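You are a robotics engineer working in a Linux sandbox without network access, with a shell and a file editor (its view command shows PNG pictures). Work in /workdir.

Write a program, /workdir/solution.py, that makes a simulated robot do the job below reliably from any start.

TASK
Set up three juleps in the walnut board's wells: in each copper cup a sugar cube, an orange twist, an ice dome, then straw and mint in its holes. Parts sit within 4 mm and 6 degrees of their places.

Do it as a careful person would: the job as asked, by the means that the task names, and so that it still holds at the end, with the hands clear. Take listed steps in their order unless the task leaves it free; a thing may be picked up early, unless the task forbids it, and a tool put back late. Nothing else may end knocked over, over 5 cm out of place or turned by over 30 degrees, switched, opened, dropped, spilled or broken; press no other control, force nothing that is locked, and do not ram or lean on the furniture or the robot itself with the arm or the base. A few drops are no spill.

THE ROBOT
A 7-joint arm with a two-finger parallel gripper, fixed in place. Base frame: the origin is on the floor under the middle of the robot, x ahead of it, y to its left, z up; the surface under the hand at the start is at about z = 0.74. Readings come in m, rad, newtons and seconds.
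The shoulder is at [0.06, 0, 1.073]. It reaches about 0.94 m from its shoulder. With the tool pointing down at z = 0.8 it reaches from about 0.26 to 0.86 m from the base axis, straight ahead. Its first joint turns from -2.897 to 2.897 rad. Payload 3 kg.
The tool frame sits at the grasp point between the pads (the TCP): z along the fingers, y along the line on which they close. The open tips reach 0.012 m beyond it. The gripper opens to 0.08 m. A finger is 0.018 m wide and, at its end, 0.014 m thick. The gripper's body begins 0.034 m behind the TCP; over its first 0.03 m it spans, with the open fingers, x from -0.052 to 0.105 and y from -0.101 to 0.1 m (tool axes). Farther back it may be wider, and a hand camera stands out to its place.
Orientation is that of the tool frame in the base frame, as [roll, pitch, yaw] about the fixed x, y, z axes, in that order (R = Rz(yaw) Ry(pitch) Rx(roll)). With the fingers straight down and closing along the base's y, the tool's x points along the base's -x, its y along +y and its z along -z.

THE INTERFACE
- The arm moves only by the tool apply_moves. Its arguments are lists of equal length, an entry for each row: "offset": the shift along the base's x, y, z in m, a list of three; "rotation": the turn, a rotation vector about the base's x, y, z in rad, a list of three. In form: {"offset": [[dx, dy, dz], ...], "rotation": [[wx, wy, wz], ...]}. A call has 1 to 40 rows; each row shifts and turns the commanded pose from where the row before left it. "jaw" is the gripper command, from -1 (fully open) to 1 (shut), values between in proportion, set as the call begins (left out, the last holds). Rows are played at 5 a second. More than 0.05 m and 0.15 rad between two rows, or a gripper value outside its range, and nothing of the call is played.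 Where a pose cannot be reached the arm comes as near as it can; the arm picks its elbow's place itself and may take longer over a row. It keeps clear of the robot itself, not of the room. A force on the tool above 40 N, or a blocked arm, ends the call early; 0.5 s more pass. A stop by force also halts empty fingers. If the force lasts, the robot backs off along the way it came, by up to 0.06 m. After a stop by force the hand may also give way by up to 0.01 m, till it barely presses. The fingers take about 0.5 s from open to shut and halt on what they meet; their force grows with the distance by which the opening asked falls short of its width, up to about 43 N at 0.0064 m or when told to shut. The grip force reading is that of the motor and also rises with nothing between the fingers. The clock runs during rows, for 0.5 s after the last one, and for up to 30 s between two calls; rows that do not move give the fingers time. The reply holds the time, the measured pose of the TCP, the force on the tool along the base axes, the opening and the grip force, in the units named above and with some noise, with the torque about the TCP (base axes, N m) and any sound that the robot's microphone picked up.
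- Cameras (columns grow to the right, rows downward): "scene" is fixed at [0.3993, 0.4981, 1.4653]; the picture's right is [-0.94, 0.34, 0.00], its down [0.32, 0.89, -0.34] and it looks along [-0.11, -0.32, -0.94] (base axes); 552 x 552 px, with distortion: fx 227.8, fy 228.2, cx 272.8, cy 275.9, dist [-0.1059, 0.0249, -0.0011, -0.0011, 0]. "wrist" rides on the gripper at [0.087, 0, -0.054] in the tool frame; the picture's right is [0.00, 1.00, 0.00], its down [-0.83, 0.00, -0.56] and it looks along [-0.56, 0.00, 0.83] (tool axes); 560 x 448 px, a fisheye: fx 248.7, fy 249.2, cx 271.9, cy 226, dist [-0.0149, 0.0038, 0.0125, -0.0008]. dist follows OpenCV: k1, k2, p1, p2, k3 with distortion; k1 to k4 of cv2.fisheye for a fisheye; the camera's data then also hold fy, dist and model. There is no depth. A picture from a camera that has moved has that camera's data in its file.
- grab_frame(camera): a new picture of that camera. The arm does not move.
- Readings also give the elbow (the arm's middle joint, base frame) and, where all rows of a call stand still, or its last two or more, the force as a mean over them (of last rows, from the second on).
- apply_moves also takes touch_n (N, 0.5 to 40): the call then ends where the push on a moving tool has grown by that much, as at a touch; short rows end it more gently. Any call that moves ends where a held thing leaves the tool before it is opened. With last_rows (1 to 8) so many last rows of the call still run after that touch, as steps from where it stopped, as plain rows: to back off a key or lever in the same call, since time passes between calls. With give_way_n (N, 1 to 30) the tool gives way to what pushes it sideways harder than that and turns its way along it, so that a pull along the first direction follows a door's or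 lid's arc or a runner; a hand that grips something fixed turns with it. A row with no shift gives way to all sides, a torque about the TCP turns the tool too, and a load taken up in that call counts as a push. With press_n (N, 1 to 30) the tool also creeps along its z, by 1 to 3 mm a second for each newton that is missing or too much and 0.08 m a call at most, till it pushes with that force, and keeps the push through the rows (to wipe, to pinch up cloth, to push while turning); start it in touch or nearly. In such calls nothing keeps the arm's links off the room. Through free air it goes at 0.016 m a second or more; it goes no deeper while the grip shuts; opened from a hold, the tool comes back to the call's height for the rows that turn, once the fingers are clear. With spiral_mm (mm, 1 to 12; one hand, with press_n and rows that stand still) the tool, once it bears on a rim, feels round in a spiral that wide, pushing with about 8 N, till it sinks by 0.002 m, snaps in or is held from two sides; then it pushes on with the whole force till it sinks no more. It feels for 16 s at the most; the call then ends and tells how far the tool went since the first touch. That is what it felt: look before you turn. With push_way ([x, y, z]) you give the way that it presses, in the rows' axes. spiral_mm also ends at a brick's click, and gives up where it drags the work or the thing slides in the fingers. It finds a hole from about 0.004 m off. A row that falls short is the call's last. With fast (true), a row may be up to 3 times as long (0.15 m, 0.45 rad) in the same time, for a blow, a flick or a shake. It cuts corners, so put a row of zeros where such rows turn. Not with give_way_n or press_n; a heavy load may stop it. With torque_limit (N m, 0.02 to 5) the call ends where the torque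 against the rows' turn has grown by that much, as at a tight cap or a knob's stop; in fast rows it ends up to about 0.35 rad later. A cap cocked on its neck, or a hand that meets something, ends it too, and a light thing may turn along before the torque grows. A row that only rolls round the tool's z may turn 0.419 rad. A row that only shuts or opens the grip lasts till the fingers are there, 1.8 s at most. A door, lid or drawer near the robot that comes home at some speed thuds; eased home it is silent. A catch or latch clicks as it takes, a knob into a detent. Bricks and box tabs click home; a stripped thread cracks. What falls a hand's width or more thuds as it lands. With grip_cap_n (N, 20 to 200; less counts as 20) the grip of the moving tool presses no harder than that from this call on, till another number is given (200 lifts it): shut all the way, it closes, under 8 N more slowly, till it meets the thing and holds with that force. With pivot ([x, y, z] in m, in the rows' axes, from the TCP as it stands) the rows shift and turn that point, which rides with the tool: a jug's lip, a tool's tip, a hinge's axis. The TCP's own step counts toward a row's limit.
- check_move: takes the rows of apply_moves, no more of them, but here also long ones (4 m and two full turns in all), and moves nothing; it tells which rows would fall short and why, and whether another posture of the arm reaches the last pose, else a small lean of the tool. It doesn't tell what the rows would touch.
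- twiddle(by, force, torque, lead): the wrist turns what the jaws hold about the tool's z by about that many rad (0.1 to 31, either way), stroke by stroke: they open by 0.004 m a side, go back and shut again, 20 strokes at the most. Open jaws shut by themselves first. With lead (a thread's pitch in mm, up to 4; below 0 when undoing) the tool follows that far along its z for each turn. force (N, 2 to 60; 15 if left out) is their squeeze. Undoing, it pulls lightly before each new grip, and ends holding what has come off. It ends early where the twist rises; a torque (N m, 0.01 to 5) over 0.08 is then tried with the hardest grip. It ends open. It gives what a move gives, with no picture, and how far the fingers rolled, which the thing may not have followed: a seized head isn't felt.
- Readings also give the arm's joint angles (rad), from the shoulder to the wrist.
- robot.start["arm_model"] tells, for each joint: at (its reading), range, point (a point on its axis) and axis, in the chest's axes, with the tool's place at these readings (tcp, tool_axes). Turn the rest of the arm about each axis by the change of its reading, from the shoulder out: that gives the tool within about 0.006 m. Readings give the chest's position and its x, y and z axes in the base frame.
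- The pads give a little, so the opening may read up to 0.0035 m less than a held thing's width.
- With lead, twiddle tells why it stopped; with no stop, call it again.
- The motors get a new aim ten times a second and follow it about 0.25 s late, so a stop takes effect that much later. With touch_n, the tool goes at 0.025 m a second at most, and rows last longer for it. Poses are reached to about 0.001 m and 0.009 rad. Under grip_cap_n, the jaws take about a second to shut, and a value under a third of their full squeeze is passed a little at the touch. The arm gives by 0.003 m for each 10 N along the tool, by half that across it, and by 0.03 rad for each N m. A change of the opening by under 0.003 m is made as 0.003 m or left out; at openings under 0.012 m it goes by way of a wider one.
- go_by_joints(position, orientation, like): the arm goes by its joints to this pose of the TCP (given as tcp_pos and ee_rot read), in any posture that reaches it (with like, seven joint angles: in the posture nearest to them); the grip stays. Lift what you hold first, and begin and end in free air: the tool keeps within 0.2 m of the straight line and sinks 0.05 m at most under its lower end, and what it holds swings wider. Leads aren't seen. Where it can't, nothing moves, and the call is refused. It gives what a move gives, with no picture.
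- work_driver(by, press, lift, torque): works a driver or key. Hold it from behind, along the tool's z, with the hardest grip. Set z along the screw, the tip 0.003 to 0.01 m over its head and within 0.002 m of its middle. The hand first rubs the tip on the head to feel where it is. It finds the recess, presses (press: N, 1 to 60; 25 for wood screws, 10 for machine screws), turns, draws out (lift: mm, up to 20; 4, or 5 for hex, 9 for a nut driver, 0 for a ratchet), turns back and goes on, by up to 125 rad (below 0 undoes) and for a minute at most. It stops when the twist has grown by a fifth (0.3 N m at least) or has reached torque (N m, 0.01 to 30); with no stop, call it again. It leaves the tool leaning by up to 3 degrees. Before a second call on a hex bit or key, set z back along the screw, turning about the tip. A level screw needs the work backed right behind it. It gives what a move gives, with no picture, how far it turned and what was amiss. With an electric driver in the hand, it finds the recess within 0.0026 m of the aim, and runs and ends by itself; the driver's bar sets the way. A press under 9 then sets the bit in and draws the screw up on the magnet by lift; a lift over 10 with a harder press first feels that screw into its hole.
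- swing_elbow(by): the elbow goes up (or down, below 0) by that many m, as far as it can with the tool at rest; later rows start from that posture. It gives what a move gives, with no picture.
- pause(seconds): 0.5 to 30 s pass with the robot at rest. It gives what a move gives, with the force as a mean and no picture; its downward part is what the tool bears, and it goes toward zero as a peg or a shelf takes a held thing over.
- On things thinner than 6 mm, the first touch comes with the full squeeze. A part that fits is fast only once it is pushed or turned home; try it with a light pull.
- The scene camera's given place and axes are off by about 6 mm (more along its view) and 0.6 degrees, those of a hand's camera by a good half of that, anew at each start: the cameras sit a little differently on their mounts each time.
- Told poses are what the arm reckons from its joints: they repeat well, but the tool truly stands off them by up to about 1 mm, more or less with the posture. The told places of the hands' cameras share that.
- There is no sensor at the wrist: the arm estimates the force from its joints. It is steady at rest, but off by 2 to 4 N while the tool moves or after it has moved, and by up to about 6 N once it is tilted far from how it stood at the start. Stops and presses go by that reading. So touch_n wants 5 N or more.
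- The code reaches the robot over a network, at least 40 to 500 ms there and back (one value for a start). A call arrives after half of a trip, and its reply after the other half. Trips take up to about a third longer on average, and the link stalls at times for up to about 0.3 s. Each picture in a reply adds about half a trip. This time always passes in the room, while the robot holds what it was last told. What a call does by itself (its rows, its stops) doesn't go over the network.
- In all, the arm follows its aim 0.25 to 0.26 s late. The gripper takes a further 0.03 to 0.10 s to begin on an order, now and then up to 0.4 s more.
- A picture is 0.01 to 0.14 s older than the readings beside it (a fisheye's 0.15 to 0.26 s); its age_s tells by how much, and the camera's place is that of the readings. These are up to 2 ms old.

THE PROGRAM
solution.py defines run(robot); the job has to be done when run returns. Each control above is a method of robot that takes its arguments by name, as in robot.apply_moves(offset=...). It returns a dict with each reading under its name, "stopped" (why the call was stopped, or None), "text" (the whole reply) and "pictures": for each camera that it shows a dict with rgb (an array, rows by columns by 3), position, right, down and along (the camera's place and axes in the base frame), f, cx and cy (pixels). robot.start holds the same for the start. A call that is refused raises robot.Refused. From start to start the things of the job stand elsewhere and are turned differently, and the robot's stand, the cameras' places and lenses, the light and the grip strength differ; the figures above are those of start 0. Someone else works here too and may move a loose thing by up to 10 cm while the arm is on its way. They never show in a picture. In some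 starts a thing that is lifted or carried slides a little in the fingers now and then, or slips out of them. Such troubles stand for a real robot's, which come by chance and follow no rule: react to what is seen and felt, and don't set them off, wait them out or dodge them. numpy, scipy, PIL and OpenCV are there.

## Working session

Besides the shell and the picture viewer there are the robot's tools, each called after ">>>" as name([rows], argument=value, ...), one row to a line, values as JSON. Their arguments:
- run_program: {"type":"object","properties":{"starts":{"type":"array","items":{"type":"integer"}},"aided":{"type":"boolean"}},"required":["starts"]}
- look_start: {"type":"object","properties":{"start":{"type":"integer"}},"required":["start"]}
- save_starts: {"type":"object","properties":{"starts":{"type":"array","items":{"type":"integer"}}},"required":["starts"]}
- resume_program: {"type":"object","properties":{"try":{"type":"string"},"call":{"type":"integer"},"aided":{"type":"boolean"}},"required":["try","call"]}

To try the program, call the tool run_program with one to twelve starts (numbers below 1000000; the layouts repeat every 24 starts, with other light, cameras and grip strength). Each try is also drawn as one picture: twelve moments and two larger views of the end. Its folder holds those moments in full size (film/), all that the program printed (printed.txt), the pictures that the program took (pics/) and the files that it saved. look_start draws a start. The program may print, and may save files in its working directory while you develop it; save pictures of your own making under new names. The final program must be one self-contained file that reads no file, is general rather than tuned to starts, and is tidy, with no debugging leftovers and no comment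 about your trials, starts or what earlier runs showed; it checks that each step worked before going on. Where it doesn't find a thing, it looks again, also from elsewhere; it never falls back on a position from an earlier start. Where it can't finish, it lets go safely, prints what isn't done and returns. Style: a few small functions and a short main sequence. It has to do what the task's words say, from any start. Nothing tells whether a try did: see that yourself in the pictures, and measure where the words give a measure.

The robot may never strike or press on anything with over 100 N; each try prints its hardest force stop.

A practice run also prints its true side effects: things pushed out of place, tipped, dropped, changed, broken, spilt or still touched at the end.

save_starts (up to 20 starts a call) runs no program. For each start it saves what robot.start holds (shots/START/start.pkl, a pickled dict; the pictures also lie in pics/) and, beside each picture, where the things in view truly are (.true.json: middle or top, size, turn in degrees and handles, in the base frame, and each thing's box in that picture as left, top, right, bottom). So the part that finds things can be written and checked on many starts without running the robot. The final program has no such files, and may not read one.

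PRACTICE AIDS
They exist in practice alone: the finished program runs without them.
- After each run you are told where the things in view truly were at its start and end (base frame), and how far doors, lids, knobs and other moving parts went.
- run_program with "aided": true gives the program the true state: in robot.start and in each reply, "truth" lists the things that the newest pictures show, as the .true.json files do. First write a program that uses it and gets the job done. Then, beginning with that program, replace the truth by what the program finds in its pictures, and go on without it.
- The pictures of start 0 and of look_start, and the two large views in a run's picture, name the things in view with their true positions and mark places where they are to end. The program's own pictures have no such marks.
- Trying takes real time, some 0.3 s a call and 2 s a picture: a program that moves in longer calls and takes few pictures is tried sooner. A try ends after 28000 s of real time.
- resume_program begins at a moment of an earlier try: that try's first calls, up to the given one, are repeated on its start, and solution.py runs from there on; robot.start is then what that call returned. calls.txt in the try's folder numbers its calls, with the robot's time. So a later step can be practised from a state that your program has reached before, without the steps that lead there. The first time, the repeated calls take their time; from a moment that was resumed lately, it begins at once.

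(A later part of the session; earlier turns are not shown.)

>>> run_program(starts=[73,74,107,108,113,114,21,75,101,112,142,119], aided=true)

```text
start 73: the program ran to its end; ended at 2160 s after 1420 calls; force stops 0; side effects: none; picture: runs/055_start73/film.png
truly, at the start (base frame, m): walnut serving board middle [0.346, 0.516, 0.751], turned -45.0 degrees; copper julep cup middle [0.128, 0.607, 0.787], turned -133.0 degrees; white sugar cube middle [0.483, 0.354, 0.751], turned -38.0 degrees; orange twist middle [0.52, 0.326, 0.751], turned -44.0 degrees; crushed ice dome middle [0.327, 0.692, 0.784], turned -46.0 degrees; black paper straw middle [0.593, 0.544, 0.808], turned -45.0 degrees; mint stalk middle [0.361, 0.283, 0.749], turned -71.0 degrees; copper julep cup middle [0.327, 0.833, 0.787], turned -37.0 degrees; white sugar cube middle [0.512, 0.391, 0.751], turned -31.0 degrees; orange twist middle [0.548, 0.363, 0.751], turned -38.0 degrees; crushed ice dome middle [0.389, 0.629, 0.784], turned -46.0 degrees; black paper straw middle [0.629, 0.508, 0.808], turned -45.0 degrees; mint stalk middle [0.27, 0.414, 0.749], turned -160.0 degrees; copper julep cup middle [0.433, 0.734, 0.787], turned 125.0 degrees; white sugar cube middle [0.541, 0.428, 0.751], turned -24.0 degrees; orange twist middle [0.577, 0.4, 0.751], turned -32.0 degrees
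truly, at the end (base frame, m): walnut serving board middle [0.346, 0.516, 0.751], turned -45.0 degrees; copper julep cup middle [0.41, 0.454, 0.799], turned 136.0 degrees; crushed ice dome middle [0.41, 0.452, 0.837], turned -45.0 degrees; black paper straw middle [0.355, 0.508, 0.881], turned -89.0 degrees; mint stalk middle [0.401, 0.465, 0.881], turned 91.0 degrees; copper julep cup middle [0.284, 0.578, 0.799], turned -153.0 degrees; crushed ice dome middle [0.346, 0.517, 0.837], turned -45.0 degrees; black paper straw middle [0.419, 0.445, 0.881], turned -82.0 degrees; mint stalk middle [0.276, 0.585, 0.881], turned -90.0 degrees; copper julep cup middle [0.346, 0.517, 0.799], turned 65.0 degrees; crushed ice dome middle [0.284, 0.579, 0.837], turned -45.0 degrees; black paper straw middle [0.292, 0.569, 0.881], turned -81.0 degrees; mint stalk middle [0.338, 0.523, 0.881], turned 7.0 degrees; ice pan middle [0.389, 0.629, 0.745], turned -46.0 degrees; sugar dish middle [0.532, 0.379, 0.744], turned 53.0 degrees; straw and mint holder middle [0.612, 0.491, 0.761], turned -45.0 degrees

start 74: the program ran to its end; ended at 2258 s after 1389 calls; force stops 0; side effects: none; picture: runs/055_start74/film.png
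truly, at the start (base frame, m): walnut serving board middle [0.28, 0.477, 0.751], turned 135.0 degrees; copper julep cup middle [0.101, 0.602, 0.787], turned -74.0 degrees; white sugar cube middle [0.484, 0.402, 0.751], turned -51.0 degrees; orange twist middle [0.513, 0.366, 0.751], turned -57.0 degrees; crushed ice dome middle [0.344, 0.659, 0.784], turned -31.0 degrees; black paper straw middle [0.629, 0.576, 0.808], turned -53.0 degrees; mint stalk middle [0.58, 0.642, 0.749], turned 135.0 degrees; copper julep cup middle [0.281, 0.756, 0.787], turned -69.0 degrees; white sugar cube middle [0.52, 0.432, 0.751], turned -44.0 degrees; orange twist middle [0.549, 0.396, 0.751], turned -51.0 degrees; crushed ice dome middle [0.42, 0.614, 0.784], turned -31.0 degrees; black paper straw middle [0.659, 0.536, 0.808], turned -53.0 degrees; mint stalk middle [0.533, 0.279, 0.753], turned 124.0 degrees; copper julep cup middle [0.433, 0.812, 0.787], turned 49.0 degrees; white sugar cube middle [0.557, 0.461, 0.751], turned -37.0 degrees; orange twist middle [0.586, 0.425, 0.751], turned -45.0 degrees
truly, at the end (base frame, m): walnut serving board middle [0.28, 0.477, 0.751], turned 135.0 degrees; copper julep cup middle [0.343, 0.415, 0.799], turned -120.0 degrees; crushed ice dome middle [0.217, 0.539, 0.837], turned -45.0 degrees; black paper straw middle [0.288, 0.468, 0.881], turned -66.0 degrees; mint stalk middle [0.273, 0.485, 0.881], turned 0.0 degrees; copper julep cup middle [0.279, 0.477, 0.799], turned -114.0 degrees; crushed ice dome middle [0.28, 0.478, 0.837], turned -45.0 degrees; black paper straw middle [0.352, 0.406, 0.881], turned -69.0 degrees; mint stalk middle [0.332, 0.425, 0.881], turned -11.0 degrees; copper julep cup middle [0.218, 0.54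, 0.799], turned -132.0 degrees; crushed ice dome middle [0.343, 0.414, 0.837], turned -45.0 degrees; black paper straw middle [0.226, 0.53, 0.881], turned -30.0 degrees; mint stalk middle [0.211, 0.547, 0.881], turned 13.0 degrees; ice pan middle [0.42, 0.614, 0.745], turned -31.0 degrees; sugar dish middle [0.534, 0.414, 0.744], turned 39.0 degrees; green bitters bottle middle [0.138, 0.753, 0.792], turned -45.0 degrees

start 107: the program ran to its end; ended at 1664 s after 1218 calls; force stops 0; side effects: none; picture: runs/055_start107/film.png
truly, at the start (base frame, m): walnut serving board middle [0.391, 0.549, 0.751], turned -44.0 degrees; copper julep cup middle [0.152, 0.554, 0.787], turned -23.0 degrees; white sugar cube middle [0.503, 0.392, 0.751], turned -44.0 degrees; orange twist middle [0.536, 0.36, 0.751], turned -50.0 degrees; crushed ice dome middle [0.394, 0.709, 0.784], turned -45.0 degrees; black paper straw middle [0.653, 0.576, 0.808], turned -44.0 degrees; mint stalk middle [0.597, 0.617, 0.754], turned 86.0 degrees; copper julep cup middle [0.261, 0.509, 0.787], turned 10.0 degrees; white sugar cube middle [0.536, 0.426, 0.751], turned -37.0 degrees; orange twist middle [0.569, 0.393, 0.751], turned -44.0 degrees; crushed ice dome middle [0.456, 0.647, 0.784], turned -45.0 degrees; black paper straw middle [0.69, 0.541, 0.808], turned -44.0 degrees; mint stalk middle [0.655, 0.44, 0.753], turned -135.0 degrees; copper julep cup middle [0.22, 0.706, 0.787], turned 44.0 degrees; white sugar cube middle [0.569, 0.459, 0.751], turned -30.0 degrees; orange twist middle [0.602, 0.427, 0.751], turned -38.0 degrees
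truly, at the end (base frame, m): walnut serving board middle [0.391, 0.549, 0.751], turned -44.0 degrees; copper julep cup middle [0.328, 0.611, 0.799], turned -66.0 degrees; crushed ice dome middle [0.454, 0.488, 0.837], turned -44.0 degrees; black paper straw middle [0.463, 0.48, 0.881], turned -80.0 degrees; mint stalk middle [0.515, 0.591, 0.757], turned 79.0 degrees; copper julep cup middle [0.39, 0.55, 0.799], turned -34.0 degrees; white sugar cube middle [0.322, 0.605, 0.763], turned -44.0 degrees; crushed ice dome middle [0.39, 0.55, 0.837], turned -44.0 degrees; black paper straw middle [0.399, 0.541, 0.881], turned -152.0 degrees; mint stalk middle [0.383, 0.557, 0.881], turned 91.0 degrees; copper julep cup middle [0.454, 0.489, 0.799], turned 1.0 degrees; orange twist middle [0.334, 0.617, 0.763], turned -44.0 degrees; crushed ice dome middle [0.466, 0.631, 0.77], turned 40.0 degrees; black paper straw middle [0.726, 0.506, 0.808], turned -44.0 degrees; mint stalk middle [0.444, 0.5, 0.881], turned 77.0 degrees; ice pan middle [0.456, 0.647, 0.745], turned -45.0 degrees

start 108: the program ran to its end; ended at 2334 s after 1579 calls; force stops 0; side effects: jl mint2 broken; picture: runs/055_start108/film.png
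truly, at the start (base frame, m): walnut serving board middle [0.369, 0.46, 0.751], turned -48.0 degrees; copper julep cup middle [0.191, 0.61, 0.787], turned -102.0 degrees; white sugar cube middle [0.509, 0.341, 0.751], turned -45.0 degrees; orange twist middle [0.541, 0.309, 0.751], turned -51.0 degrees; crushed ice dome middle [0.404, 0.636, 0.784], turned -51.0 degrees; black paper straw middle [0.657, 0.493, 0.808], turned -48.0 degrees; mint stalk middle [0.461, 0.72, 0.749], turned 40.0 degrees; copper julep cup middle [0.271, 0.686, 0.787], turned 142.0 degrees; white sugar cube middle [0.542, 0.375, 0.751], turned -38.0 degrees; orange twist middle [0.574, 0.342, 0.751], turned -45.0 degrees; crushed ice dome middle [0.46, 0.568, 0.784], turned -51.0 degrees; black paper straw middle [0.69, 0.456, 0.808], turned -48.0 degrees; mint stalk middle [0.379, 0.28, 0.749], turned -123.0 degrees; copper julep cup middle [0.346, 0.784, 0.787], turned 22.0 degrees; white sugar cube middle [0.575, 0.408, 0.751], turned -31.0 degrees; orange twist middle [0.607, 0.375, 0.751], turned -39.0 degrees
truly, at the end (base frame, m): walnut serving board middle [0.369, 0.46, 0.751], turned -48.0 degrees; copper julep cup middle [0.369, 0.461, 0.799], turned -150.0 degrees; crushed ice dome middle [0.369, 0.462, 0.837], turned -48.0 degrees; black paper straw middle [0.436, 0.387, 0.881], turned -84.0 degrees; mint stalk middle [0.303, 0.534, 0.881], turned -4.0 degrees; copper julep cup middle [0.428, 0.395, 0.799], turned 4.0 degrees; crushed ice dome middle [0.427, 0.396, 0.837], turned -48.0 degrees; black paper straw middle [0.318, 0.518, 0.881], turned -94.0 degrees; mint stalk middle [0.361, 0.468, 0.881], turned -2.0 degrees; copper julep cup middle [0.309, 0.526,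 0.799], turned -71.0 degrees; crushed ice dome middle [0.31, 0.526, 0.837], turned -48.0 degrees; black paper straw middle [0.377, 0.453, 0.881], turned -94.0 degrees; mint stalk middle [0.418, 0.401, 0.873], turned 177.0 degrees; ice pan middle [0.46, 0.568, 0.745], turned -51.0 degrees; sugar dish middle [0.558, 0.359, 0.744], turned 45.0 degrees

start 113: the program ran to its end; ended at 2586 s after 1563 calls; force stops 0; side effects: none; picture: runs/055_start113/film.png
truly, at the start (base frame, m): walnut serving board middle [0.56, 0.12, 0.751], turned -90.0 degrees; copper julep cup middle [0.612, 0.329, 0.787], turned -146.0 degrees; white sugar cube middle [0.484, -0.079, 0.751], turned -96.0 degrees; orange twist middle [0.479, -0.124, 0.751], turned -102.0 degrees; crushed ice dome middle [0.68, 0.223, 0.784], turned -90.0 degrees; black paper straw middle [0.776, -0.057, 0.808], turned -85.0 degrees; mint stalk middle [0.436, 0.128, 0.749], turned -136.0 degrees; copper julep cup middle [0.779, 0.131, 0.787], turned -84.0 degrees; white sugar cube middle [0.53, -0.084, 0.751], turned -89.0 degrees; orange twist middle [0.525, -0.129, 0.751], turned -96.0 degrees; crushed ice dome middle [0.68, 0.135, 0.784], turned -90.0 degrees; black paper straw middle [0.78, -0.107, 0.808], turned -85.0 degrees; mint stalk middle [0.788, 0.234, 0.749], turned 28.0 degrees; copper julep cup middle [0.717, 0.347, 0.787], turned 100.0 degrees; white sugar cube middle [0.577, -0.089, 0.751], turned -82.0 degrees; orange twist middle [0.572, -0.135, 0.751], turned -90.0 degrees
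truly, at the end (base frame, m): walnut serving board middle [0.56, 0.12, 0.751], turned -90.0 degrees; copper julep cup middle [0.559, 0.121, 0.799], turned 124.0 degrees; crushed ice dome middle [0.558, 0.032, 0.837], turned -89.0 degrees; black paper straw middle [0.558, 0.02, 0.881], turned 140.0 degrees; mint stalk middle [0.56, 0.131, 0.881], turned -44.0 degrees; copper julep cup middle [0.558, 0.033, 0.799], turned -174.0 degrees; crushed ice dome middle [0.559, 0.122, 0.837], turned -89.0 degrees; black paper straw middle [0.559, 0.197, 0.881], turned -162.0 degrees; mint stalk middle [0.558, 0.042, 0.881], turned 21.0 degrees; copper julep cup middle [0.559, 0.209, 0.799], turned 11.0 degrees; crushed ice dome middle [0.559, 0.21, 0.837], turned -90.0 degrees; black paper straw middle [0.559, 0.109, 0.881], turned 138.0 degrees; mint stalk middle [0.559, 0.22, 0.881], turned 42.0 degrees; ice pan middle [0.68, 0.135, 0.745], turned -90.0 degrees; sugar dish middle [0.529, -0.106, 0.744], turned -6.0 degrees; green bitters bottle middle [0.53, 0.435, 0.792], turned -90.0 degrees

start 114: the program ran to its end; ended at 2053 s after 1386 calls; force stops 0; side effects: none; picture: runs/055_start114/film.png
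truly, at the start (base frame, m): walnut serving board middle [0.55, 0.13, 0.751], turned -93.0 degrees; copper julep cup middle [0.421, 0.214, 0.787], turned 40.0 degrees; white sugar cube middle [0.553, -0.07, 0.751], turned -82.0 degrees; orange twist middle [0.56, -0.115, 0.751], turned -88.0 degrees; crushed ice dome middle [0.68, 0.223, 0.784], turned -90.0 degrees; black paper straw middle [0.77, -0.065, 0.808], turned -84.0 degrees; mint stalk middle [0.412, 0.033, 0.749], turned 12.0 degrees; copper julep cup middle [0.628, 0.338, 0.787], turned 4.0 degrees; white sugar cube middle [0.6, -0.063, 0.751], turned -75.0 degrees; orange twist middle [0.607, -0.109, 0.751], turned -82.0 degrees; crushed ice dome middle [0.68, 0.135, 0.784], turned -90.0 degrees; black paper straw middle [0.775, -0.114, 0.808], turned -84.0 degrees; mint stalk middle [0.627, -0.16, 0.749], turned -83.0 degrees; copper julep cup middle [0.742, 0.36, 0.787], turned 143.0 degrees; white sugar cube middle [0.646, -0.056, 0.751], turned -68.0 degrees; orange twist middle [0.653, -0.102, 0.751], turned -76.0 degrees
truly, at the end (base frame, m): walnut serving board middle [0.55, 0.13, 0.751], turned -93.0 degrees; copper julep cup middle [0.549, 0.131, 0.799], turned -52.0 degrees; crushed ice dome middle [0.546, 0.041, 0.837], turned -93.0 degrees; black paper straw middle [0.549, 0.117, 0.881], turned 123.0 degrees; mint stalk middle [0.546, 0.057, 0.881], turned -48.0 degrees; copper julep cup middle [0.554, 0.218, 0.799], turned -105.0 degrees; crushed ice dome middle [0.554, 0.218, 0.837], turned -93.0 degrees; black paper straw middle [0.553, 0.206, 0.881], turned -165.0 degrees; mint stalk middle [0.55, 0.14, 0.881], turned -12.0 degrees; copper julep cup middle [0.546, 0.042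, 0.799], turned 50.0 degrees; crushed ice dome middle [0.55, 0.13, 0.837], turned -93.0 degrees; black paper straw middle [0.545, 0.029, 0.881], turned 136.0 degrees; mint stalk middle [0.555, 0.228, 0.881], turned -31.0 degrees; ice pan middle [0.68, 0.135, 0.745], turned -90.0 degrees; sugar dish middle [0.603, -0.084, 0.744], turned 8.0 degrees; green bitters bottle middle [0.53, 0.435, 0.792], turned -90.0 degrees

start 21: the program ran to its end; ended at 2920 s after 1795 calls; force stops 0; side effects: none; picture: runs/055_start21/film.png
truly, at the start (base frame, m): walnut serving board middle [0.242, 0.483, 0.751], turned -136.0 degrees; copper julep cup middle [0.075, 0.714, 0.787], turned -167.0 degrees; white sugar cube middle [0.382, 0.447, 0.751], turned -38.0 degrees; orange twist middle [0.419, 0.419, 0.751], turned -44.0 degrees; crushed ice dome middle [0.296, 0.766, 0.784], turned -52.0 degrees; black paper straw middle [0.523, 0.614, 0.808], turned -45.0 degrees; mint stalk middle [0.569, 0.483, 0.749], turned 124.0 degrees; copper julep cup middle [0.144, 0.612, 0.787], turned -55.0 degrees; white sugar cube middle [0.411, 0.484, 0.751], turned -31.0 degrees; orange twist middle [0.447, 0.456, 0.751], turned -38.0 degrees; crushed ice dome middle [0.35, 0.697, 0.784], turned -52.0 degrees; black paper straw middle [0.558, 0.579, 0.808], turned -45.0 degrees; mint stalk middle [0.255, 0.667, 0.749], turned -152.0 degrees; copper julep cup middle [0.226, 0.823, 0.787], turned 46.0 degrees; white sugar cube middle [0.44, 0.521, 0.751], turned -24.0 degrees; orange twist middle [0.476, 0.493, 0.751], turned -32.0 degrees
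truly, at the end (base frame, m): walnut serving board middle [0.242, 0.483, 0.751], turned -136.0 degrees; copper julep cup middle [0.179, 0.422, 0.799], turned -18.0 degrees; crushed ice dome middle [0.306, 0.544, 0.837], turned -134.0 degrees; black paper straw middle [0.17, 0.414, 0.881], turned -174.0 degrees; mint stalk middle [0.316, 0.555, 0.879], turned -45.0 degrees; copper julep cup middle [0.242, 0.483, 0.799], turned 169.0 degrees; crushed ice dome middle [0.241, 0.483, 0.837], turned -136.0 degrees; black paper straw middle [0.232, 0.474, 0.881], turned -173.0 degrees; mint stalk middle [0.253, 0.493, 0.881], turned -90.0 degrees; copper julep cup middle [0.305, 0.544, 0.799], turned -151.0 degrees; crushed ice dome middle [0.178, 0.423, 0.837], turned -138.0 degrees; black paper straw middle [0.298, 0.535, 0.881], turned -170.0 degrees; mint stalk middle [0.185, 0.429, 0.88], turned -15.0 degrees; sugar dish middle [0.432, 0.474, 0.744], turned 52.0 degrees; ice pan middle [0.35, 0.697, 0.745], turned -52.0 degrees

start 75: the program ran to its end; ended at 2107 s after 1436 calls; force stops 0; side effects: none; picture: runs/055_start75/film.png
truly, at the start (base frame, m): walnut serving board middle [0.522, 0.43, 0.751], turned -46.0 degrees; copper julep cup middle [0.37, 0.58, 0.787], turned 157.0 degrees; white sugar cube middle [0.646, 0.272, 0.751], turned -49.0 degrees; orange twist middle [0.677, 0.237, 0.751], turned -55.0 degrees; crushed ice dome middle [0.53, 0.579, 0.784], turned -43.0 degrees; black paper straw middle [0.812, 0.428, 0.808], turned -51.0 degrees; mint stalk middle [0.684, 0.58, 0.749], turned -104.0 degrees; copper julep cup middle [0.382, 0.378, 0.787], turned -136.0 degrees; white sugar cube middle [0.682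, 0.303, 0.751], turned -42.0 degrees; orange twist middle [0.712, 0.268, 0.751], turned -49.0 degrees; crushed ice dome middle [0.594, 0.519, 0.784], turned -43.0 degrees; black paper straw middle [0.844, 0.389, 0.808], turned -51.0 degrees; mint stalk middle [0.487, 0.282, 0.749], turned 0.0 degrees; copper julep cup middle [0.474, 0.717, 0.787], turned -16.0 degrees; white sugar cube middle [0.717, 0.334, 0.751], turned -35.0 degrees; orange twist middle [0.748, 0.299, 0.751], turned -43.0 degrees
truly, at the end (base frame, m): walnut serving board middle [0.522, 0.43, 0.751], turned -46.0 degrees; copper julep cup middle [0.522, 0.431, 0.799], turned 6.0 degrees; crushed ice dome middle [0.461, 0.495, 0.837], turned -46.0 degrees; black paper straw middle [0.593, 0.357, 0.881], turned -118.0 degrees; mint stalk middle [0.453, 0.501, 0.881], turned 75.0 degrees; copper julep cup middle [0.583, 0.368, 0.799], turned 179.0 degrees; crushed ice dome middle [0.521, 0.43, 0.837], turned -46.0 degrees; black paper straw middle [0.53, 0.421, 0.881], turned -139.0 degrees; mint stalk middle [0.572, 0.376, 0.881], turned 74.0 degrees; copper julep cup middle [0.461, 0.494, 0.799], turned -107.0 degrees; crushed ice dome middle [0.584, 0.367, 0.837], turned -46.0 degrees; black paper straw middle [0.609, 0.433, 0.743], turned 50.0 degrees; mint stalk middle [0.515, 0.438, 0.881], turned 74.0 degrees; ice pan middle [0.594, 0.519, 0.745], turned -43.0 degrees; sugar dish middle [0.7, 0.289, 0.744], turned 42.0 degrees; leaflet middle [0.78, 0.667, 0.873], turned -45.0 degrees

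start 101: the program ran to its end; ended at 1698 s after 1159 calls; force stops 0; side effects: none; picture: runs/055_start101/film.png
truly, at the start (base frame, m): walnut serving board middle [0.562, 0.126, 0.751], turned -89.0 degrees; copper julep cup middle [0.521, 0.361, 0.787], turned -82.0 degrees; white sugar cube middle [0.55, -0.085, 0.751], turned -87.0 degrees; orange twist middle [0.552, -0.131, 0.751], turned -93.0 degrees; crushed ice dome middle [0.68, 0.223, 0.784], turned -90.0 degrees; black paper straw middle [0.757, -0.059, 0.808], turned -85.0 degrees; mint stalk middle [0.389, 0.132, 0.749], turned -152.0 degrees; copper julep cup middle [0.606, 0.34, 0.787], turned -85.0 degrees; white sugar cube middle [0.597, -0.082, 0.751], turned -80.0 degrees; orange twist middle [0.599, -0.128, 0.751], turned -87.0 degrees; crushed ice dome middle [0.68, 0.135, 0.784], turned -90.0 degrees; black paper straw middle [0.762, -0.109, 0.808], turned -85.0 degrees; mint stalk middle [0.754, 0.01, 0.754], turned 42.0 degrees; copper julep cup middle [0.745, 0.345, 0.787], turned -84.0 degrees; white sugar cube middle [0.643, -0.08, 0.751], turned -73.0 degrees; orange twist middle [0.646, -0.126, 0.751], turned -81.0 degrees
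truly, at the end (base frame, m): walnut serving board middle [0.562, 0.126, 0.751], turned -89.0 degrees; copper julep cup middle [0.564, 0.039, 0.799], turned 69.0 degrees; crushed ice dome middle [0.562, 0.128, 0.837], turned -85.0 degrees; black paper straw middle [0.565, 0.027, 0.881], turned 137.0 degrees; mint stalk middle [0.562, 0.137, 0.881], turned -43.0 degrees; copper julep cup middle [0.562, 0.127, 0.799], turned -175.0 degrees; crushed ice dome middle [0.565, 0.039, 0.837], turned -90.0 degrees; black paper straw middle [0.563, 0.115, 0.881], turned 145.0 degrees; mint stalk middle [0.562, 0.226, 0.881], turned -30.0 degrees; copper julep cup middle [0.562, 0.215, 0.799], turned -174.0 degrees; crushed ice dome middle [0.562, 0.217, 0.837], turned -87.0 degrees; black paper straw middle [0.563, 0.205, 0.881], turned -172.0 degrees; mint stalk middle [0.564, 0.049, 0.881], turned 135.0 degrees; ice pan middle [0.68, 0.135, 0.745], turned -90.0 degrees; sugar dish middle [0.603, -0.105, 0.744], turned 4.0 degrees; green bitters bottle middle [0.53, 0.435, 0.792], turned -90.0 degrees

start 112: the program ran to its end; ended at 1901 s after 1292 calls; force stops 0; side effects: none; picture: runs/055_start112/film.png
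truly, at the start (base frame, m): walnut serving board middle [0.459, 0.295, 0.751], turned 13.0 degrees; copper julep cup middle [0.539, 0.426, 0.787], turned 93.0 degrees; white sugar cube middle [0.428, 0.16, 0.751], turned -123.0 degrees; orange twist middle [0.404, 0.121, 0.751], turned -129.0 degrees; crushed ice dome middle [0.68, 0.373, 0.784], turned -90.0 degrees; black paper straw middle [0.766, 0.111, 0.808], turned -88.0 degrees; mint stalk middle [0.397, -0.01, 0.749], turned -106.0 degrees; copper julep cup middle [0.417, 0.438, 0.787], turned 51.0 degrees; white sugar cube middle [0.468, 0.134, 0.751], turned -116.0 degrees; orange twist middle [0.443, 0.096, 0.751], turned -123.0 degrees; crushed ice dome middle [0.68, 0.285, 0.784], turned -90.0 degrees; black paper straw middle [0.768, 0.061, 0.808], turned -88.0 degrees; mint stalk middle [0.788, 0.221, 0.763], turned -3.0 degrees; copper julep cup middle [0.665, 0.492, 0.787], turned -36.0 degrees; white sugar cube middle [0.508, 0.109, 0.751], turned -109.0 degrees; orange twist middle [0.483, 0.07, 0.751], turned -117.0 degrees
truly, at the end (base frame, m): walnut serving board middle [0.459, 0.295, 0.751], turned 13.0 degrees; copper julep cup middle [0.545, 0.315, 0.799], turned -73.0 degrees; crushed ice dome middle [0.459, 0.295, 0.837], turned -167.0 degrees; black paper straw middle [0.533, 0.311, 0.881], turned 124.0 degrees; mint stalk middle [0.473, 0.299, 0.881], turned -46.0 degrees; copper julep cup middle [0.374, 0.276, 0.799], turned -116.0 degrees; crushed ice dome middle [0.545, 0.315, 0.837], turned -163.0 degrees; black paper straw middle [0.361, 0.273, 0.881], turned 58.0 degrees; mint stalk middle [0.388, 0.279, 0.881], turned -83.0 degrees; copper julep cup middle [0.46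, 0.295, 0.799], turned 111.0 degrees; crushed ice dome middle [0.373, 0.276, 0.837], turned -167.0 degrees; black paper straw middle [0.448, 0.291, 0.881], turned 114.0 degrees; mint stalk middle [0.56, 0.318, 0.881], turned -77.0 degrees; sugar dish middle [0.46, 0.112, 0.744], turned -32.0 degrees; ice pan middle [0.68, 0.285, 0.745], turned -90.0 degrees; green bitters bottle middle [0.53, 0.585, 0.792], turned -90.0 degrees

start 142: the program ran to its end; ended at 2309 s after 1454 calls; force stops 0; side effects: jl mint1 broken; picture: runs/055_start142/film.png
truly, at the start (base frame, m): walnut serving board middle [0.443, 0.13, 0.751], turned -10.0 degrees; copper julep cup middle [0.441, 0.283, 0.787], turned 163.0 degrees; white sugar cube middle [0.577, -0.135, 0.751], turned -92.0 degrees; orange twist middle [0.576, -0.181, 0.751], turned -98.0 degrees; crushed ice dome middle [0.679, 0.188, 0.784], turned -89.0 degrees; black paper straw middle [0.793, -0.059, 0.808], turned -92.0 degrees; mint stalk middle [0.504, -0.022, 0.749], turned -16.0 degrees; copper julep cup middle [0.621, 0.284, 0.787], turned 36.0 degrees; white sugar cube middle [0.624, -0.136, 0.751], turned -85.0 degrees; orange twist middle [0.623, -0.182, 0.751], turned -92.0 degrees; crushed ice dome middle [0.679, 0.1, 0.784], turned -89.0 degrees; black paper straw middle [0.792, -0.109, 0.808], turned -92.0 degrees; mint stalk middle [0.762, 0.078, 0.749], turned 29.0 degrees; copper julep cup middle [0.739, 0.335, 0.787], turned -169.0 degrees; white sugar cube middle [0.671, -0.137, 0.751], turned -78.0 degrees; orange twist middle [0.67, -0.183, 0.751], turned -86.0 degrees
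truly, at the end (base frame, m): walnut serving board middle [0.443, 0.131, 0.751], turned -10.0 degrees; copper julep cup middle [0.443, 0.131, 0.799], turned -71.0 degrees; crushed ice dome middle [0.357, 0.146, 0.837], turned -9.0 degrees; black paper straw middle [0.37, 0.145, 0.881], turned 58.0 degrees; mint stalk middle [0.429, 0.133, 0.881], turned -145.0 degrees; copper julep cup middle [0.356, 0.146, 0.799], turned 178.0 degrees; crushed ice dome middle [0.53, 0.116, 0.837], turned -9.0 degrees; black paper straw middle [0.456, 0.13, 0.881], turned -153.0 degrees; mint stalk middle [0.343, 0.146, 0.877], turned -53.0 degrees; copper julep cup middle [0.529, 0.116, 0.799], turned -178.0 degrees; crushed ice dome middle [0.444, 0.131, 0.837], turned -9.0 degrees; black paper straw middle [0.542, 0.114, 0.881], turned -150.0 degrees; mint stalk middle [0.515, 0.118, 0.881], turned -130.0 degrees; green bitters bottle middle [0.53, 0.385, 0.792], turned -90.0 degrees; ice pan middle [0.679, 0.1, 0.745], turned -89.0 degrees

start 119: the program ran to its end; ended at 5098 s after 3278 calls; force stops 1, the hardest at 61 N; side effects: jl straw2 on the floor; picture: runs/055_start119/film.png
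truly, at the start (base frame, m): walnut serving board middle [0.429, 0.045, 0.751], turned -178.0 degrees; copper julep cup middle [0.458, 0.179, 0.787], turned -110.0 degrees; white sugar cube middle [0.557, -0.11, 0.751], turned -97.0 degrees; orange twist middle [0.551, -0.156, 0.751], turned -103.0 degrees; crushed ice dome middle [0.682, 0.176, 0.784], turned -93.0 degrees; black paper straw middle [0.765, -0.117, 0.808], turned -89.0 degrees; mint stalk middle [0.786, 0.133, 0.749], turned -153.0 degrees; copper julep cup middle [0.567, 0.297, 0.787], turned -145.0 degrees; white sugar cube middle [0.603, -0.116, 0.751], turned -90.0 degrees; orange twist middle [0.598, -0.161, 0.751], turned -97.0 degrees; crushed ice dome middle [0.678, 0.088, 0.784], turned -93.0 degrees; black paper straw middle [0.765, -0.167, 0.808], turned -89.0 degrees; mint stalk middle [0.503, -0.1, 0.758], turned -103.0 degrees; copper julep cup middle [0.743, 0.298, 0.787], turned -98.0 degrees; white sugar cube middle [0.65, -0.122, 0.751], turned -83.0 degrees; orange twist middle [0.644, -0.167, 0.751], turned -91.0 degrees
truly, at the end (base frame, m): walnut serving board middle [0.429, 0.045, 0.751], turned -178.0 degrees; copper julep cup middle [0.341, 0.043, 0.799], turned 27.0 degrees; crushed ice dome middle [0.342, 0.042, 0.837], turned -179.0 degrees; black paper straw middle [0.329, 0.043, 0.881], turned 145.0 degrees; mint stalk middle [0.457, 0.095, 0.764], turned -174.0 degrees; copper julep cup middle [0.425, -0.042, 0.779], turned 1.0 degrees; white sugar cube middle [0.423, -0.089, 0.749], turned -3.0 degrees; crushed ice dome middle [0.331, -0.241, 0.766], turned 20.0 degrees; black paper straw middle [0.643, -0.157, 0.75], turned -148.0 degrees; mint stalk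 middle [0.352, 0.045, 0.881], turned -99.0 degrees; copper julep cup middle [0.517, 0.047, 0.799], turned 83.0 degrees; crushed ice dome middle [0.519, 0.047, 0.837], turned -179.0 degrees; mint stalk middle [0.528, 0.048, 0.881], turned 18.0 degrees; ice pan middle [0.678, 0.088, 0.745], turned -93.0 degrees; sugar dish middle [0.609, -0.14, 0.744], turned -7.0 degrees
```

```bash
cd /workdir && ./sm.sh 055
```

```text
== 055_start101 1159 calls 1845 s
   cube2 @205 poke*2 (c 1.5 2 0)
   twist2 @415 442:trouble: twist isn't where (c 1.4 2 0)(t 0.8 0 0)
   stalk2 @1128 laid*2 (4.0 0 4 X) (2.0 0 3)*2
   stalk1 @1137 (5.4 0 8 X) (1.7 0 3)*2
   stalk0 @1146 (4.3 0 7 X) (1.0 0 3)*2
== 055_start107 1218 calls 1777 s
   twist2 @359 poke*3 (c 1.1 0 0)(t 0.7 1 60 X)
   twist0 @497 laid (c 1.0 0 0)(t 1.0 0 0)
   dome0 @732 659:trouble: dome slipped from 732:trouble: no dome can be fo*2
   straw1 @886 c (1.2 0 0)
   stalk2 @1194 (170.6 0 80 X)*2 (85.9 0 3 X)
   stalk1 @1205 c (3.4 0 7 X) (2.1 0 3)*2 1216:not done: dome of julep 1 1216:not done: straw of julep 1 1216:not done: mint of julep 1
== 055_start108 1579 calls 2493 s
   cube2 @219 poke*5 (c 1.1 3 0)
   cube1 @353 poke (c 2.6 1 0)
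   cube0 @455 poke*3 (c 0.7 0 0)
   straw1 @926 941:trouble: straw isn't where (1.0 0 0)
   stalk2 @1509 1122:trouble: fingers missed mi 1138:trouble: mint isn't where  laid (8.6 0 9 X) (8.9 0 7 X) (8.9 0 4 X)*2
   stalk1 @1520 (3.5 0 7 X) (2.4 0 3) (4.8 0 6 X) (1.7 0 3)
   stalk0 @1562 laid (3.1 0 7 X) (2.0 0 3)*2
== 055_start112 1292 calls 2024 s
   twist1 @393 laid poke*4 (c 0.9 0 0)(t 2.4 2 0)
   dome2 @606 (312.0 77 0 X)
   straw1 @792 (86.7 0 0 X)
   stalk2 @1258 laid (2.4 0 7 X) (3.2 0 3)*2
   stalk1 @1270 (3.9 0 7 X) (3.9 0 8 X) (2.6 0 3)*2
   stalk0 @1279 1141:trouble: arm met something laid (85.5 0 3 X)*3
== 055_start113 1563 calls 2679 s
   cube1 @289 poke*9 (c 1.5 1 0)
   twist2 @507 poke*2 (c 1.5 2 0)(t 2.1 1 0)
   dome0 @754 (86.7 0 0 X)
   straw1 @843 (87.2 0 0 X)
   stalk2 @1529 laid (2.6 0 5) (3.9 0 8 X) (2.8 0 6) (2.7 0 3)*2
   stalk1 @1541 (3.8 0 7 X) (2.9 0 6) (2.4 0 7 X) (1.3 0 3) (1.3 0 4)
   stalk0 @1552 laid (89.2 0 3 X) (89.2 0 4 X)*4
== 055_start114 1386 calls 2163 s
   cup0 @175 c (0.9 0 0)
   cube2 @252 poke*2 (c 1.2 0 0)
   cube1 @351 poke*2 (c 1.4 0 0)
   twist1 @563 590:trouble: twist has rolled  (c 1.3 1 0)(t 0.9 1 0)
   dome1 @701 (87.6 0 0 X)
   straw2 @777 (255.2 0 0 X)
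   stalk2 @1352 (2.6 0 7 X) (2.9 0 3)*2
   stalk1 @1366 laid (3.4 0 7 X) (2.0 0 3) (2.0 0 4)
   stalk0 @1375 laid (90.0 0 3 X) (90.0 0 4 X)*2
== 055_start119 3278 calls 5180 s
   cup1 @124 c (1.4 0 0)
   cube2 @259 laid poke*4 (c 2.9 2 0)
   cube1 @455 poke*3 (c 1.6 0 0)
   twist2 @635 poke*13 (c 1.9 0 0)(t 2.9 2 0)
   twist0 @959 973:trouble: twist isn't where 1025:trouble: mint isn't where  poke*24 1368:trouble: mint isn't where  poke*13 (c 1.9 1 0)(t 2.4 0 0)
   straw2 @1748 1857:trouble: fingers missed st (471.5 0 0 X) 1955:trouble: straw didn't arri (1.1 0 0)
   straw1 @2369 c 2218:trouble: straw doesn't han 2303:trouble: no straw can be f*2
   straw0 @2433 2369:trouble: no straw can be f*2
   stalk2 @3228 2509:trouble: mint isn't where  2525:trouble: fingers met somet (2.5 0 4)*2
   stalk1 @3242 laid (89.3 0 4 X) 2670:trouble: mint didn't arriv 2693:trouble: arm met something laid (89.3 0 4 X) 2792:trouble: mint didn't arriv laid (89.3 0 4 X) 2945:trouble: mint didn't arriv (89.3 0 4 X) 3003:trouble: mint didn't arriv laid (89.3 0 4 X) 3264:trouble: mint didn't arriv 3264:trouble: mint is out of re
   stalk0 @3264 (145.5 0 99 X)*3 3273:not done: straw of julep 1 3273:not done: straw of julep 2 3273:not done: mint of julep 2
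== 055_start142 1453 calls 2363 s
   cube1 @303 poke*3 (c 1.5 0 0)
   cube0 @452 laid (c 1.2 0 0)
   twist0 @624 poke*12 (c 1.3 1 0)(t 2.3 0 0)
   dome1 @887 (87.2 1 0 X)
   straw2 @961 (313.9 0 0 X)
   stalk2 @1411 (192.4 0 83 X)*2 (89.8 0 3 X)
   stalk1 @1420 (4.9 0 8 X) (1.8 0 3)*2
   stalk0 @1434 laid (8.1 0 5 X) (4.7 0 5 X)*2
== 055_start21 1793 calls 3045 s
   cup0 @165 c*3 238:trouble: cup catches on ed c*2 (1.1 0 0)
   cube0 @472 laid poke*4 (c 1.5 0 0)
   twist0 @708 734:trouble: twist isn't where (c 1.4 0 0)(t 1.9 3 0)
   dome2 @771 (329.2 84 0 X)
   straw1 @975 c (1.7 0 0)
   straw0 @1044 c*2 (86.4 0 0 X)
   stalk2 @1706 (279.4 0 83 X)*3 (91.6 0 3 X)*2
   stalk1 @1745 (1.6 0 7 X) (3.8 0 3)*2
   stalk0 @1756 laid (4.8 0 7 X) (6.6 0 7 X) (6.2 0 3 X) (5.7 0 7 X) (5.2 0 5 X) (6.1 0 6 X) (6.5 0 7 X) (5.2 0 6 X) (5.7 0 7 X) (3.9 0 2) (5.2 0 5 X) (4.5 0 3 X)
== 055_start73 1419 calls 2294 s
   cup0 @167 c (0.7 0 0)
   twist0 @497 poke*8 (c 2.4 2 0)(t 2.7 1 60 X)
   dome0 @753 (85.8 0 0 X)
   straw2 @789 c (0.6 0 0)
   straw0 @921 (86.0 0 0 X)
   stalk2 @1382 laid (3.3 0 5)*2
   stalk1 @1395 (86.7 0 5 X)*2 (86.6 0 3 X)
   stalk0 @1406 laid (4.4 0 8 X) (1.5 0 3)*2
== 055_start74 1389 calls 2332 s
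   cup2 @78 c (0.6 0 0)
   cube2 @253 laid poke*3 (c 1.1 1 0)
   dome2 @623 (220.6 14 0 X)
   straw0 @908 (87.5 0 0 X)
   stalk2 @1353 (3.2 0 5) (2.0 0 3)*2
   stalk1 @1365 laid*2 (5.3 0 8 X) (2.1 0 3)*2
   stalk0 @1376 (89.9 0 3 X)*3
== 055_start75 1436 calls 2187 s
   cube2 @217 poke*3 (c 1.3 0 0)
   cube0 @427 442:trouble: fingers missed cu 456:trouble: cube isn't where  (c 1.4 0 0)
   dome2 @624 (161.4 3 0 X)
   straw1 @855 (89.2 0 0 X) 938:trouble: straw didn't arri (2.8 0 0)
   straw0 @1101 1101:trouble: no straw can be f*2
   stalk2 @1369 (2.8 0 3)*2
   stalk1 @1383 (85.9 0 3 X)*3
   stalk0 @1423 laid (3.0 0 6) (1.4 0 3)*2 1434:not done: straw of julep 1
```

```bash
cd /workdir && cat src/a_geom.py src/b_arm.py
```

```text
"""Sets up three juleps in the walnut board's wells, as the recipe card shows them.

The hand camera surveys the counter and finds the parts. Each part is then looked at closely, gripped in
a way that keeps the hand clear at both ends, put in its place and checked there.
"""
from collections import namedtuple
from contextlib import suppress
from copy import copy
from itertools import chain, islice, product

import cv2
import numpy as np
from scipy import ndimage
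from scipy.optimize import least_squares
from scipy.spatial.transform import Rotation

UP = np.array([0.0, 0.0, 1.0])
TOOL_DOWN = np.diag([-1.0, 1.0, -1.0])
LENS = np.array([0.087, 0.0, -0.054])      # the hand camera's nominal place in the tool frame
PAD = (0.009, 0.0092, 0.0094)              # a finger pad's half width, thickness and reach beyond the TCP
FINGERTIP = 0.012

COUNTER = 0.74
FLOOR = 0.004                              # the thickness of a cup's floor, of the dish and of the ice pan
BOARD_SIZE = (0.135, 0.0475, 0.022)        # half length, half width, height
WELL_PITCH, WELL_RADIUS, WELL_DEPTH = 0.088, 0.0264, 0.010
CUP_HEIGHT, CUP_MOUTH, CUP_FOOT, CUP_INSIDE = 0.095, 0.0282, 0.0251, 0.022
HOLE_HEIGHT, HOLE_DEPTH, HOLE_OFFSET, HOLE_RADIUS = 0.078, 0.056, 0.0125, 0.0041
HOLE_PLAY = 0.0027                         # of a stalk, from the middle of a dome's hole to each of its four walls
CUBE_SIDE, TWIST_TOP = 0.015, 0.0115
STICK, CROWN = 0.1245, 0.110               # the length of a straw or stalk; where a stalk's leaves sit
STRAW_RADIUS, STEM_RADIUS = 0.0035, 0.0022
BLOCK_DEPTH = 0.03                         # of the holes in which straws and stalks are stored
POKE_HEIGHT = 0.0028                       # of a stalk's tip over a cup's floor while it nudges

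# outline: (height, radius) pairs. seat: where its foot belongs, in the frame of what carries it.
# grip: the height at which it is held. tilts: of the tool against its axis, the best first.
# sides: the yaws at which it can be gripped. turns: in how many positions round its axis it looks the same.
# width: between the pads. pinch: the opening asked to hold it. opening: to reach round it.
Kind = namedtuple("Kind", "name outline seat grip tilts sides turns width pinch opening")
ROUND = 24
ALL_ROUND = tuple(np.arange(ROUND) * 2 * np.pi / ROUND)
BOARD = Kind("walnut board", None, None, None, None, None, 2, None, None, None)
CUP = Kind("copper cup", ((0, 0.026), (CUP_HEIGHT, 0.030)), (0, 0, BOARD_SIZE[2] - WELL_DEPTH),
           0.084, (0, 0.2, -0.2, 0.4, 0.6, 0.8, 1.0), ALL_ROUND, ROUND, 0.0585, 0.054, 0.072)
CUBE = Kind("sugar cube", ((0, 0.0105), (CUBE_SIDE, 0.0105)), (0, -0.009, FLOOR),
            0.0178, (0, 0.2, -0.2, 0.3, -0.3), ALL_ROUND[::6], 4, 0.0144, 0.011, 0.024)
TWIST = Kind("orange twist", ((0, 0.012), (0.014, 0.012)), (0, 0.0095, FLOOR),
             0.0132, (0, 0.2, -0.2, 0.3, -0.3), ALL_ROUND[::12], 1, 0.0144, 0.011, 0.023)
DOME = Kind("ice dome", ((0, 0.023), (0.05, 0.026), (0.052, 0.029), (0.066, 0.026), (0.076, 0.016), (0.08, 0.003)),
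            (0, 0, 0.045), 0.056, (0, 0.15, -0.15, 0.3, -0.3, 0.55, 0.8, 1.0), ALL_ROUND[1::2], 2, 0.056, 0.051, 0.068)
STRAW = Kind("straw", ((0, STRAW_RADIUS), (STICK, STRAW_RADIUS)), (HOLE_OFFSET, 0, HOLE_HEIGHT - HOLE_DEPTH),
             0.113, (0, 0.2, -0.15, 0.4, 0.6), ALL_ROUND, ROUND, 0.007, 0.0069, 0.018)
MINT = Kind("mint stalk", ((0, STEM_RADIUS), (0.098, STEM_RADIUS), (0.103, 0.012), (CROWN, 0.0155), (0.118, 0.012),
                           (STICK, 0.003)), (-HOLE_OFFSET, 0, HOLE_HEIGHT - HOLE_DEPTH),
            CROWN, (0, 0.3, 0.75, 0.9, 0.62, 1.1, 1.3, 1.45), ALL_ROUND, ROUND, 0.030, 0.026, 0.039)
KINDS = (BOARD, CUP, CUBE, TWIST, DOME, STRAW, MINT)


# ------------------------------------------------------------------ geometry

def unit(v):
    v = np.asarray(v, float)
    return v / (np.linalg.norm(v, axis=-1, keepdims=True) + 1e-12)


def turn(vector):
    return cv2.Rodrigues(np.asarray(vector, float))[0]


def turn_vector(matrix):
    return Rotation.from_matrix(matrix).as_rotvec()


def wrap(angle, period=2 * np.pi):
    return (angle + period / 2) % period - period / 2


def heading(angle):
    return np.array([np.cos(angle), np.sin(angle), 0.0])


def bearing(v):
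    return np.arctan2(v[1], v[0])


def at_height(p, z):
    return np.array([p[0], p[1], z])


def apart(a, b):
    """Distance between two places, seen from above."""
    return np.hypot(a[0] - b[0], a[1] - b[1])


def facing(yaw, tilt=0.0):
    """Tool axes with the fingers down, the camera looking along yaw, and the fingers tilted that way."""
    return turn(yaw * UP) @ turn([0.0, -tilt, 0.0]) @ TOOL_DOWN


def swing(a, b):
    """The shortest rotation vector that turns direction a into direction b."""
    axis = np.cross(a, b)
    return unit(axis) * np.arctan2(np.linalg.norm(axis), np.dot(a, b))


def ramp(x, low, high):
    """Goes from 0 at low to 1 at high."""
    return np.clip((x - low) / (high - low), 0.0, 1.0)


def circle(count):
    """Level directions all round."""
    angles = np.arange(count) * 2 * np.pi / count
    return np.c_[np.cos(angles), np.sin(angles), np.zeros(count)]


def ring_round(way, radius):
    """Eight offsets round a direction."""
    return radius * circle(8) @ turn(swing(UP, way)).T


def box_skin(low, high, step):
    """Points on the faces of a box."""
    axes = [np.linspace(a, b, int(abs(b - a) / step) + 2) for a, b in zip(low, high)]
    points = np.stack(np.meshgrid(*axes), -1).reshape(-1, 3)
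    return points[((points == low) | (points == high)).any(1)]


def thinned(points, cell):
    """One point from each small cube of space."""
    return points[np.unique(np.round(points / cell) @ [1e8, 1e4, 1.0], return_index=True)[1]]


class Pose(namedtuple("Pose", "p R")):
    """A place and three axes. pose @ other chains poses, pose(points) carries points out of its frame."""

    def __matmul__(self, other):
        return Pose(self.p + self.R @ other.p, self.R @ other.R)

    def __call__(self, points):
        return self.p + np.asarray(points) @ self.R.T

    def inverse(self):
        return Pose(-self.p @ self.R, self.R.T)

    def shifted(self, by):
        return Pose(self.p + by, self.R)

    def backed(self, by):
        return self.shifted(-by * self.R[:, 2])

    def spun(self, angle):
        return Pose(self.p, self.R @ turn(angle * UP))


class Part:
    """A thing of the job. Its frame sits under its middle, z along its axis, x to the right once it is in place."""

    def __init__(self, kind, foot, yaw=0.0, way=UP, quality=1.0):
        self.kind, self.quality = kind, quality
        self.pose = Pose(np.array(foot, float), turn(swing(UP, way)) @ turn(yaw * UP))

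    foot = property(lambda self: self.pose.p)
    way = property(lambda self: self.pose.R[:, 2])
    yaw = property(lambda self: bearing(self.pose.R[:, 0]))
    middle = property(lambda self: self.pose(UP * (self.kind.outline[-1][0] / 2 if self.kind.outline else 0.0)))

    def face(self, yaw):
        """Of the positions that the pictures can't tell apart, takes the one nearest to yaw."""
        self.pose = self.pose.spun(yaw + wrap(self.yaw - yaw, 2 * np.pi / max(self.kind.turns, 2)) - self.yaw)
        return self


def skin(kind, step=0.0015):
    """Points on the surface of a thing, in its own frame."""
    if kind is BOARD:
        return box_skin([-BOARD_SIZE[0], -BOARD_SIZE[1], BOARD_SIZE[2]], BOARD_SIZE, step)
    corners = np.array([(0.0, 0.0), *kind.outline, (kind.outline[-1][0], 0.0)])
    rings = np.vstack([np.linspace(a, b, int(np.linalg.norm(b - a) / step) + 2) for a, b in zip(corners, corners[1:])])
    return np.vstack([height * UP + radius * circle(int(2 * np.pi * radius / step) + 3) for height, radius in rings])


# ------------------------------------------------------------------ the arm

class Kinematics:
    """The arm's joints, to tell beforehand which poses it can reach."""

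    def __init__(self, start):
        model = start["arm_model"]
        chest = np.array(start["chest position"])
        self.zero = np.array(model["at"])
        self.limits = np.array(model["range"])
        self.points = np.array(model["point"]) + chest
        self.axes = unit(model["axis"])
        self.tcp = np.array(model["tcp"]) + chest
        self.tool = Rotation.from_euler("xyz", start["ee_rot"]).as_matrix()
        self.shoulder = self.points[0]

    def forward(self, q):
        R, t, points, axes = np.eye(3), np.zeros(3), [], []
        for point, axis, angle in zip(self.points, self.axes, q - self.zero):
            points.append(R @ point + t)
            axes.append(R @ axis)
            R = R @ turn(axis * angle)
            t = points[-1] - R @ point
        return R @ self.tcp + t, R @ self.tool, np.array(points), np.array(axes)

    def azimuth(self, p):
        return bearing(p - self.shoulder)

    def split(self, pose):
        """A tool orientation as its lean from straight down and a yaw within the last joint's range."""
        lean = swing(-UP, pose.R[:, 2])
        yaw = bearing(-(turn(-lean) @ pose.R)[:, 0])
        middle = self.azimuth(pose.p) - self.limits[6].mean()
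        return lean, middle + wrap(yaw - middle)

    def swivel(self, q):
        """How far the elbow is swung aside from its highest place."""
        shoulder, elbow, wrist = self.forward(q)[2][[0, 3, 4]]
        normal = unit(np.cross(wrist - shoulder, elbow - shoulder))
        return np.arcsin(abs(normal[2]) / np.hypot(*unit(wrist - shoulder)[:2]) / 1.001)

    def wound_up(self, q):
        """Tells whether the elbow is swung far aside, the shoulder near its stop, or the wrist flipped over."""
        return self.swivel(q) > 0.5 or abs(q[0]) > 2.6 or (q[5] < 0 and abs(q[4]) > 1)

    @staticmethod
    def unease(q):
        """A cost for an elbow that is stretched or folded, and for a wrist so straight that it may flip over."""
        return 2 * ramp(q[3], 0.8, 0.5) + 2 * ramp(q[3], 2.7, 3.0) + 2 * ramp(q[5], 0.25, -0.1)

    def forearm(self, q):
        """Points round the forearm, which bends to one side between its two ends."""
        _, _, points, axes = self.forward(q)
        rim = circle(16) @ turn(swing(UP, axes[5])).T
        sections = ((0.0, -0.045, 0.13, 0.054), (0.04, 0.05, 0.125, 0.044), (0.08, 0.04, 0.115, 0.042),
                    (0.12, 0.0, 0.1, 0.046), (0.16, -0.05, 0.085, 0.055), (0.21, -0.055, 0.06, 0.055))
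        return np.vstack([points[4] - back * axes[4] + side * axes[5] + radius * rim
                          for back, first, last, radius in sections for side in np.arange(first, last + 0.006, 0.012)])

    def solve(self, pose):
        """Elbow-up joint angles for a pose, or None where it lies out of easy reach."""
        low, high = self.limits[:, 0] + 0.06, self.limits[:, 1] - 0.06
        low[[2, 3, 5]], high[2] = (-0.1, 0.56, -0.2), 0.1
        azimuth = self.azimuth(pose.p)
        q = np.array([azimuth, 0.4, 0.0, 1.9, 0.0, 0.8, azimuth - self.split(pose)[1]])
        for _ in range(60):
            q = np.clip(q, low, high)
            here, axes_now, points, axes = self.forward(q)
            error = np.r_[pose.p - here, 0.3 * turn_vector(pose.R @ axes_now.T)]
            if np.linalg.norm(error) < 5e-4:
                return q
            J = np.vstack([np.cross(axes, here - points).T, 0.3 * axes.T])
            step = J.T @ np.linalg.solve(J @ J.T + 2e-4 * np.eye(6), error)
            J[:, ((q <= low) & (step < 0)) | ((q >= high) & (step > 0))] = 0.0
            step = J.T @ np.linalg.solve(J @ J.T + 2e-4 * np.eye(6), error)
            q = q + step * min(1.0, 0.4 / (np.abs(step).max() + 1e-9))
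        return None


class Arm:
    """Moves the tool to absolute poses and keeps the newest readings."""

    def __init__(self, robot):
        self.robot = robot
        self.joints = Kinematics(robot.start)
        self.read(robot.start)
        self.aim, self.resting = self.pose, False

    def read(self, reply):
        self.pose = Pose(np.array(reply["tcp_pos"]), Rotation.from_euler("xyz", reply["ee_rot"]).as_matrix())
        self.q, self.stopped = np.array(reply["joint angles"]), reply.get("stopped")
        self.width, self.squeeze = reply["grip_width"], reply["finger_force"]

    def steps(self, start, end, stride):
        """Poses from start to end, near enough to each other to be rows."""
        (lean0, yaw0), (lean1, yaw1) = self.joints.split(start), self.joints.split(end)
        angle = np.linalg.norm(lean1 - lean0) + abs(yaw1 - yaw0)
        count = int(np.ceil(max(np.linalg.norm(end.p - start.p) / stride, angle / 0.14, 1)))
        return [Pose(start.p + (end.p - start.p) * s,
                     turn(lean0 + (lean1 - lean0) * s) @ facing(yaw0 + (yaw1 - yaw0) * s))
                for s in np.arange(1, count + 1) / count]

    def miss(self):
        """How far the tool stands from its aim, a turn of a tenth of a radian counting as a centimetre."""
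        return max(np.linalg.norm(self.pose.p - self.aim.p), 0.1 * np.linalg.norm(turn_vector(self.pose.R @ self.aim.R.T)))

    def play(self, *poses, stride=0.04, **options):
        """Sends the rows that lead through the poses; tells whether they all ran."""
        path = [self.aim]
        for pose in poses:
            path += self.steps(path[-1], pose, stride)
        self.resting = len(poses) > 2 and poses[-1] is poses[-3]
        for first in range(0, len(path) - 1, 40):
            part = path[first:first + 41]
            self.read(self.robot.apply_moves(
                offset=[(b.p - a.p).tolist() for a, b in zip(part, part[1:])],
                rotation=[turn_vector(b.R @ a.R.T).tolist() for a, b in zip(part, part[1:])], **options))
            self.aim = part[-1]
            if self.stopped or self.miss() > 0.012:
                self.aim, self.resting = self.pose, False
                return False
        return True

    def move(self, *poses, **options):
        """Goes through the poses, making up for a small shortfall; tells whether the last one was reached."""
        for _ in range(3):
            if not self.play(*poses, **options):
                return False
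            if self.miss() < 0.002:
                return True
            self.aim, poses = self.pose, poses[-1:]
        return False

    def feel(self, *poses):
        """Goes slowly through the poses; tells whether it got there without touching anything."""
        return self.play(*poses, touch_n=6)

    def rest(self):
        if not self.resting:
            self.play(self.aim, self.aim, self.aim)

    def open(self, width, rows=2):
        self.play(*[self.aim] * rows, jaw=float(np.clip(1 - width / 0.04, -1, 1)), grip_cap_n=20)
        self.resting = False

    def by_joints(self, pose):
        """Goes to a pose in free air and takes the elbow-up posture there."""
        like = self.joints.solve(pose)
        if like is not None:
            with suppress(self.robot.Refused):
                self.read(self.robot.go_by_joints(position=pose.p.tolist(), like=like.tolist(),
                                                  orientation=Rotation.from_matrix(pose.R).as_euler("xyz").tolist()))
                self.aim, self.resting = self.pose, False

    def raise_elbow(self):
        if self.joints.swivel(self.q) > 0.15:
            with suppress(self.robot.Refused):
                self.read(self.robot.swing_elbow(by=0.2))
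                self.move(self.aim)
```

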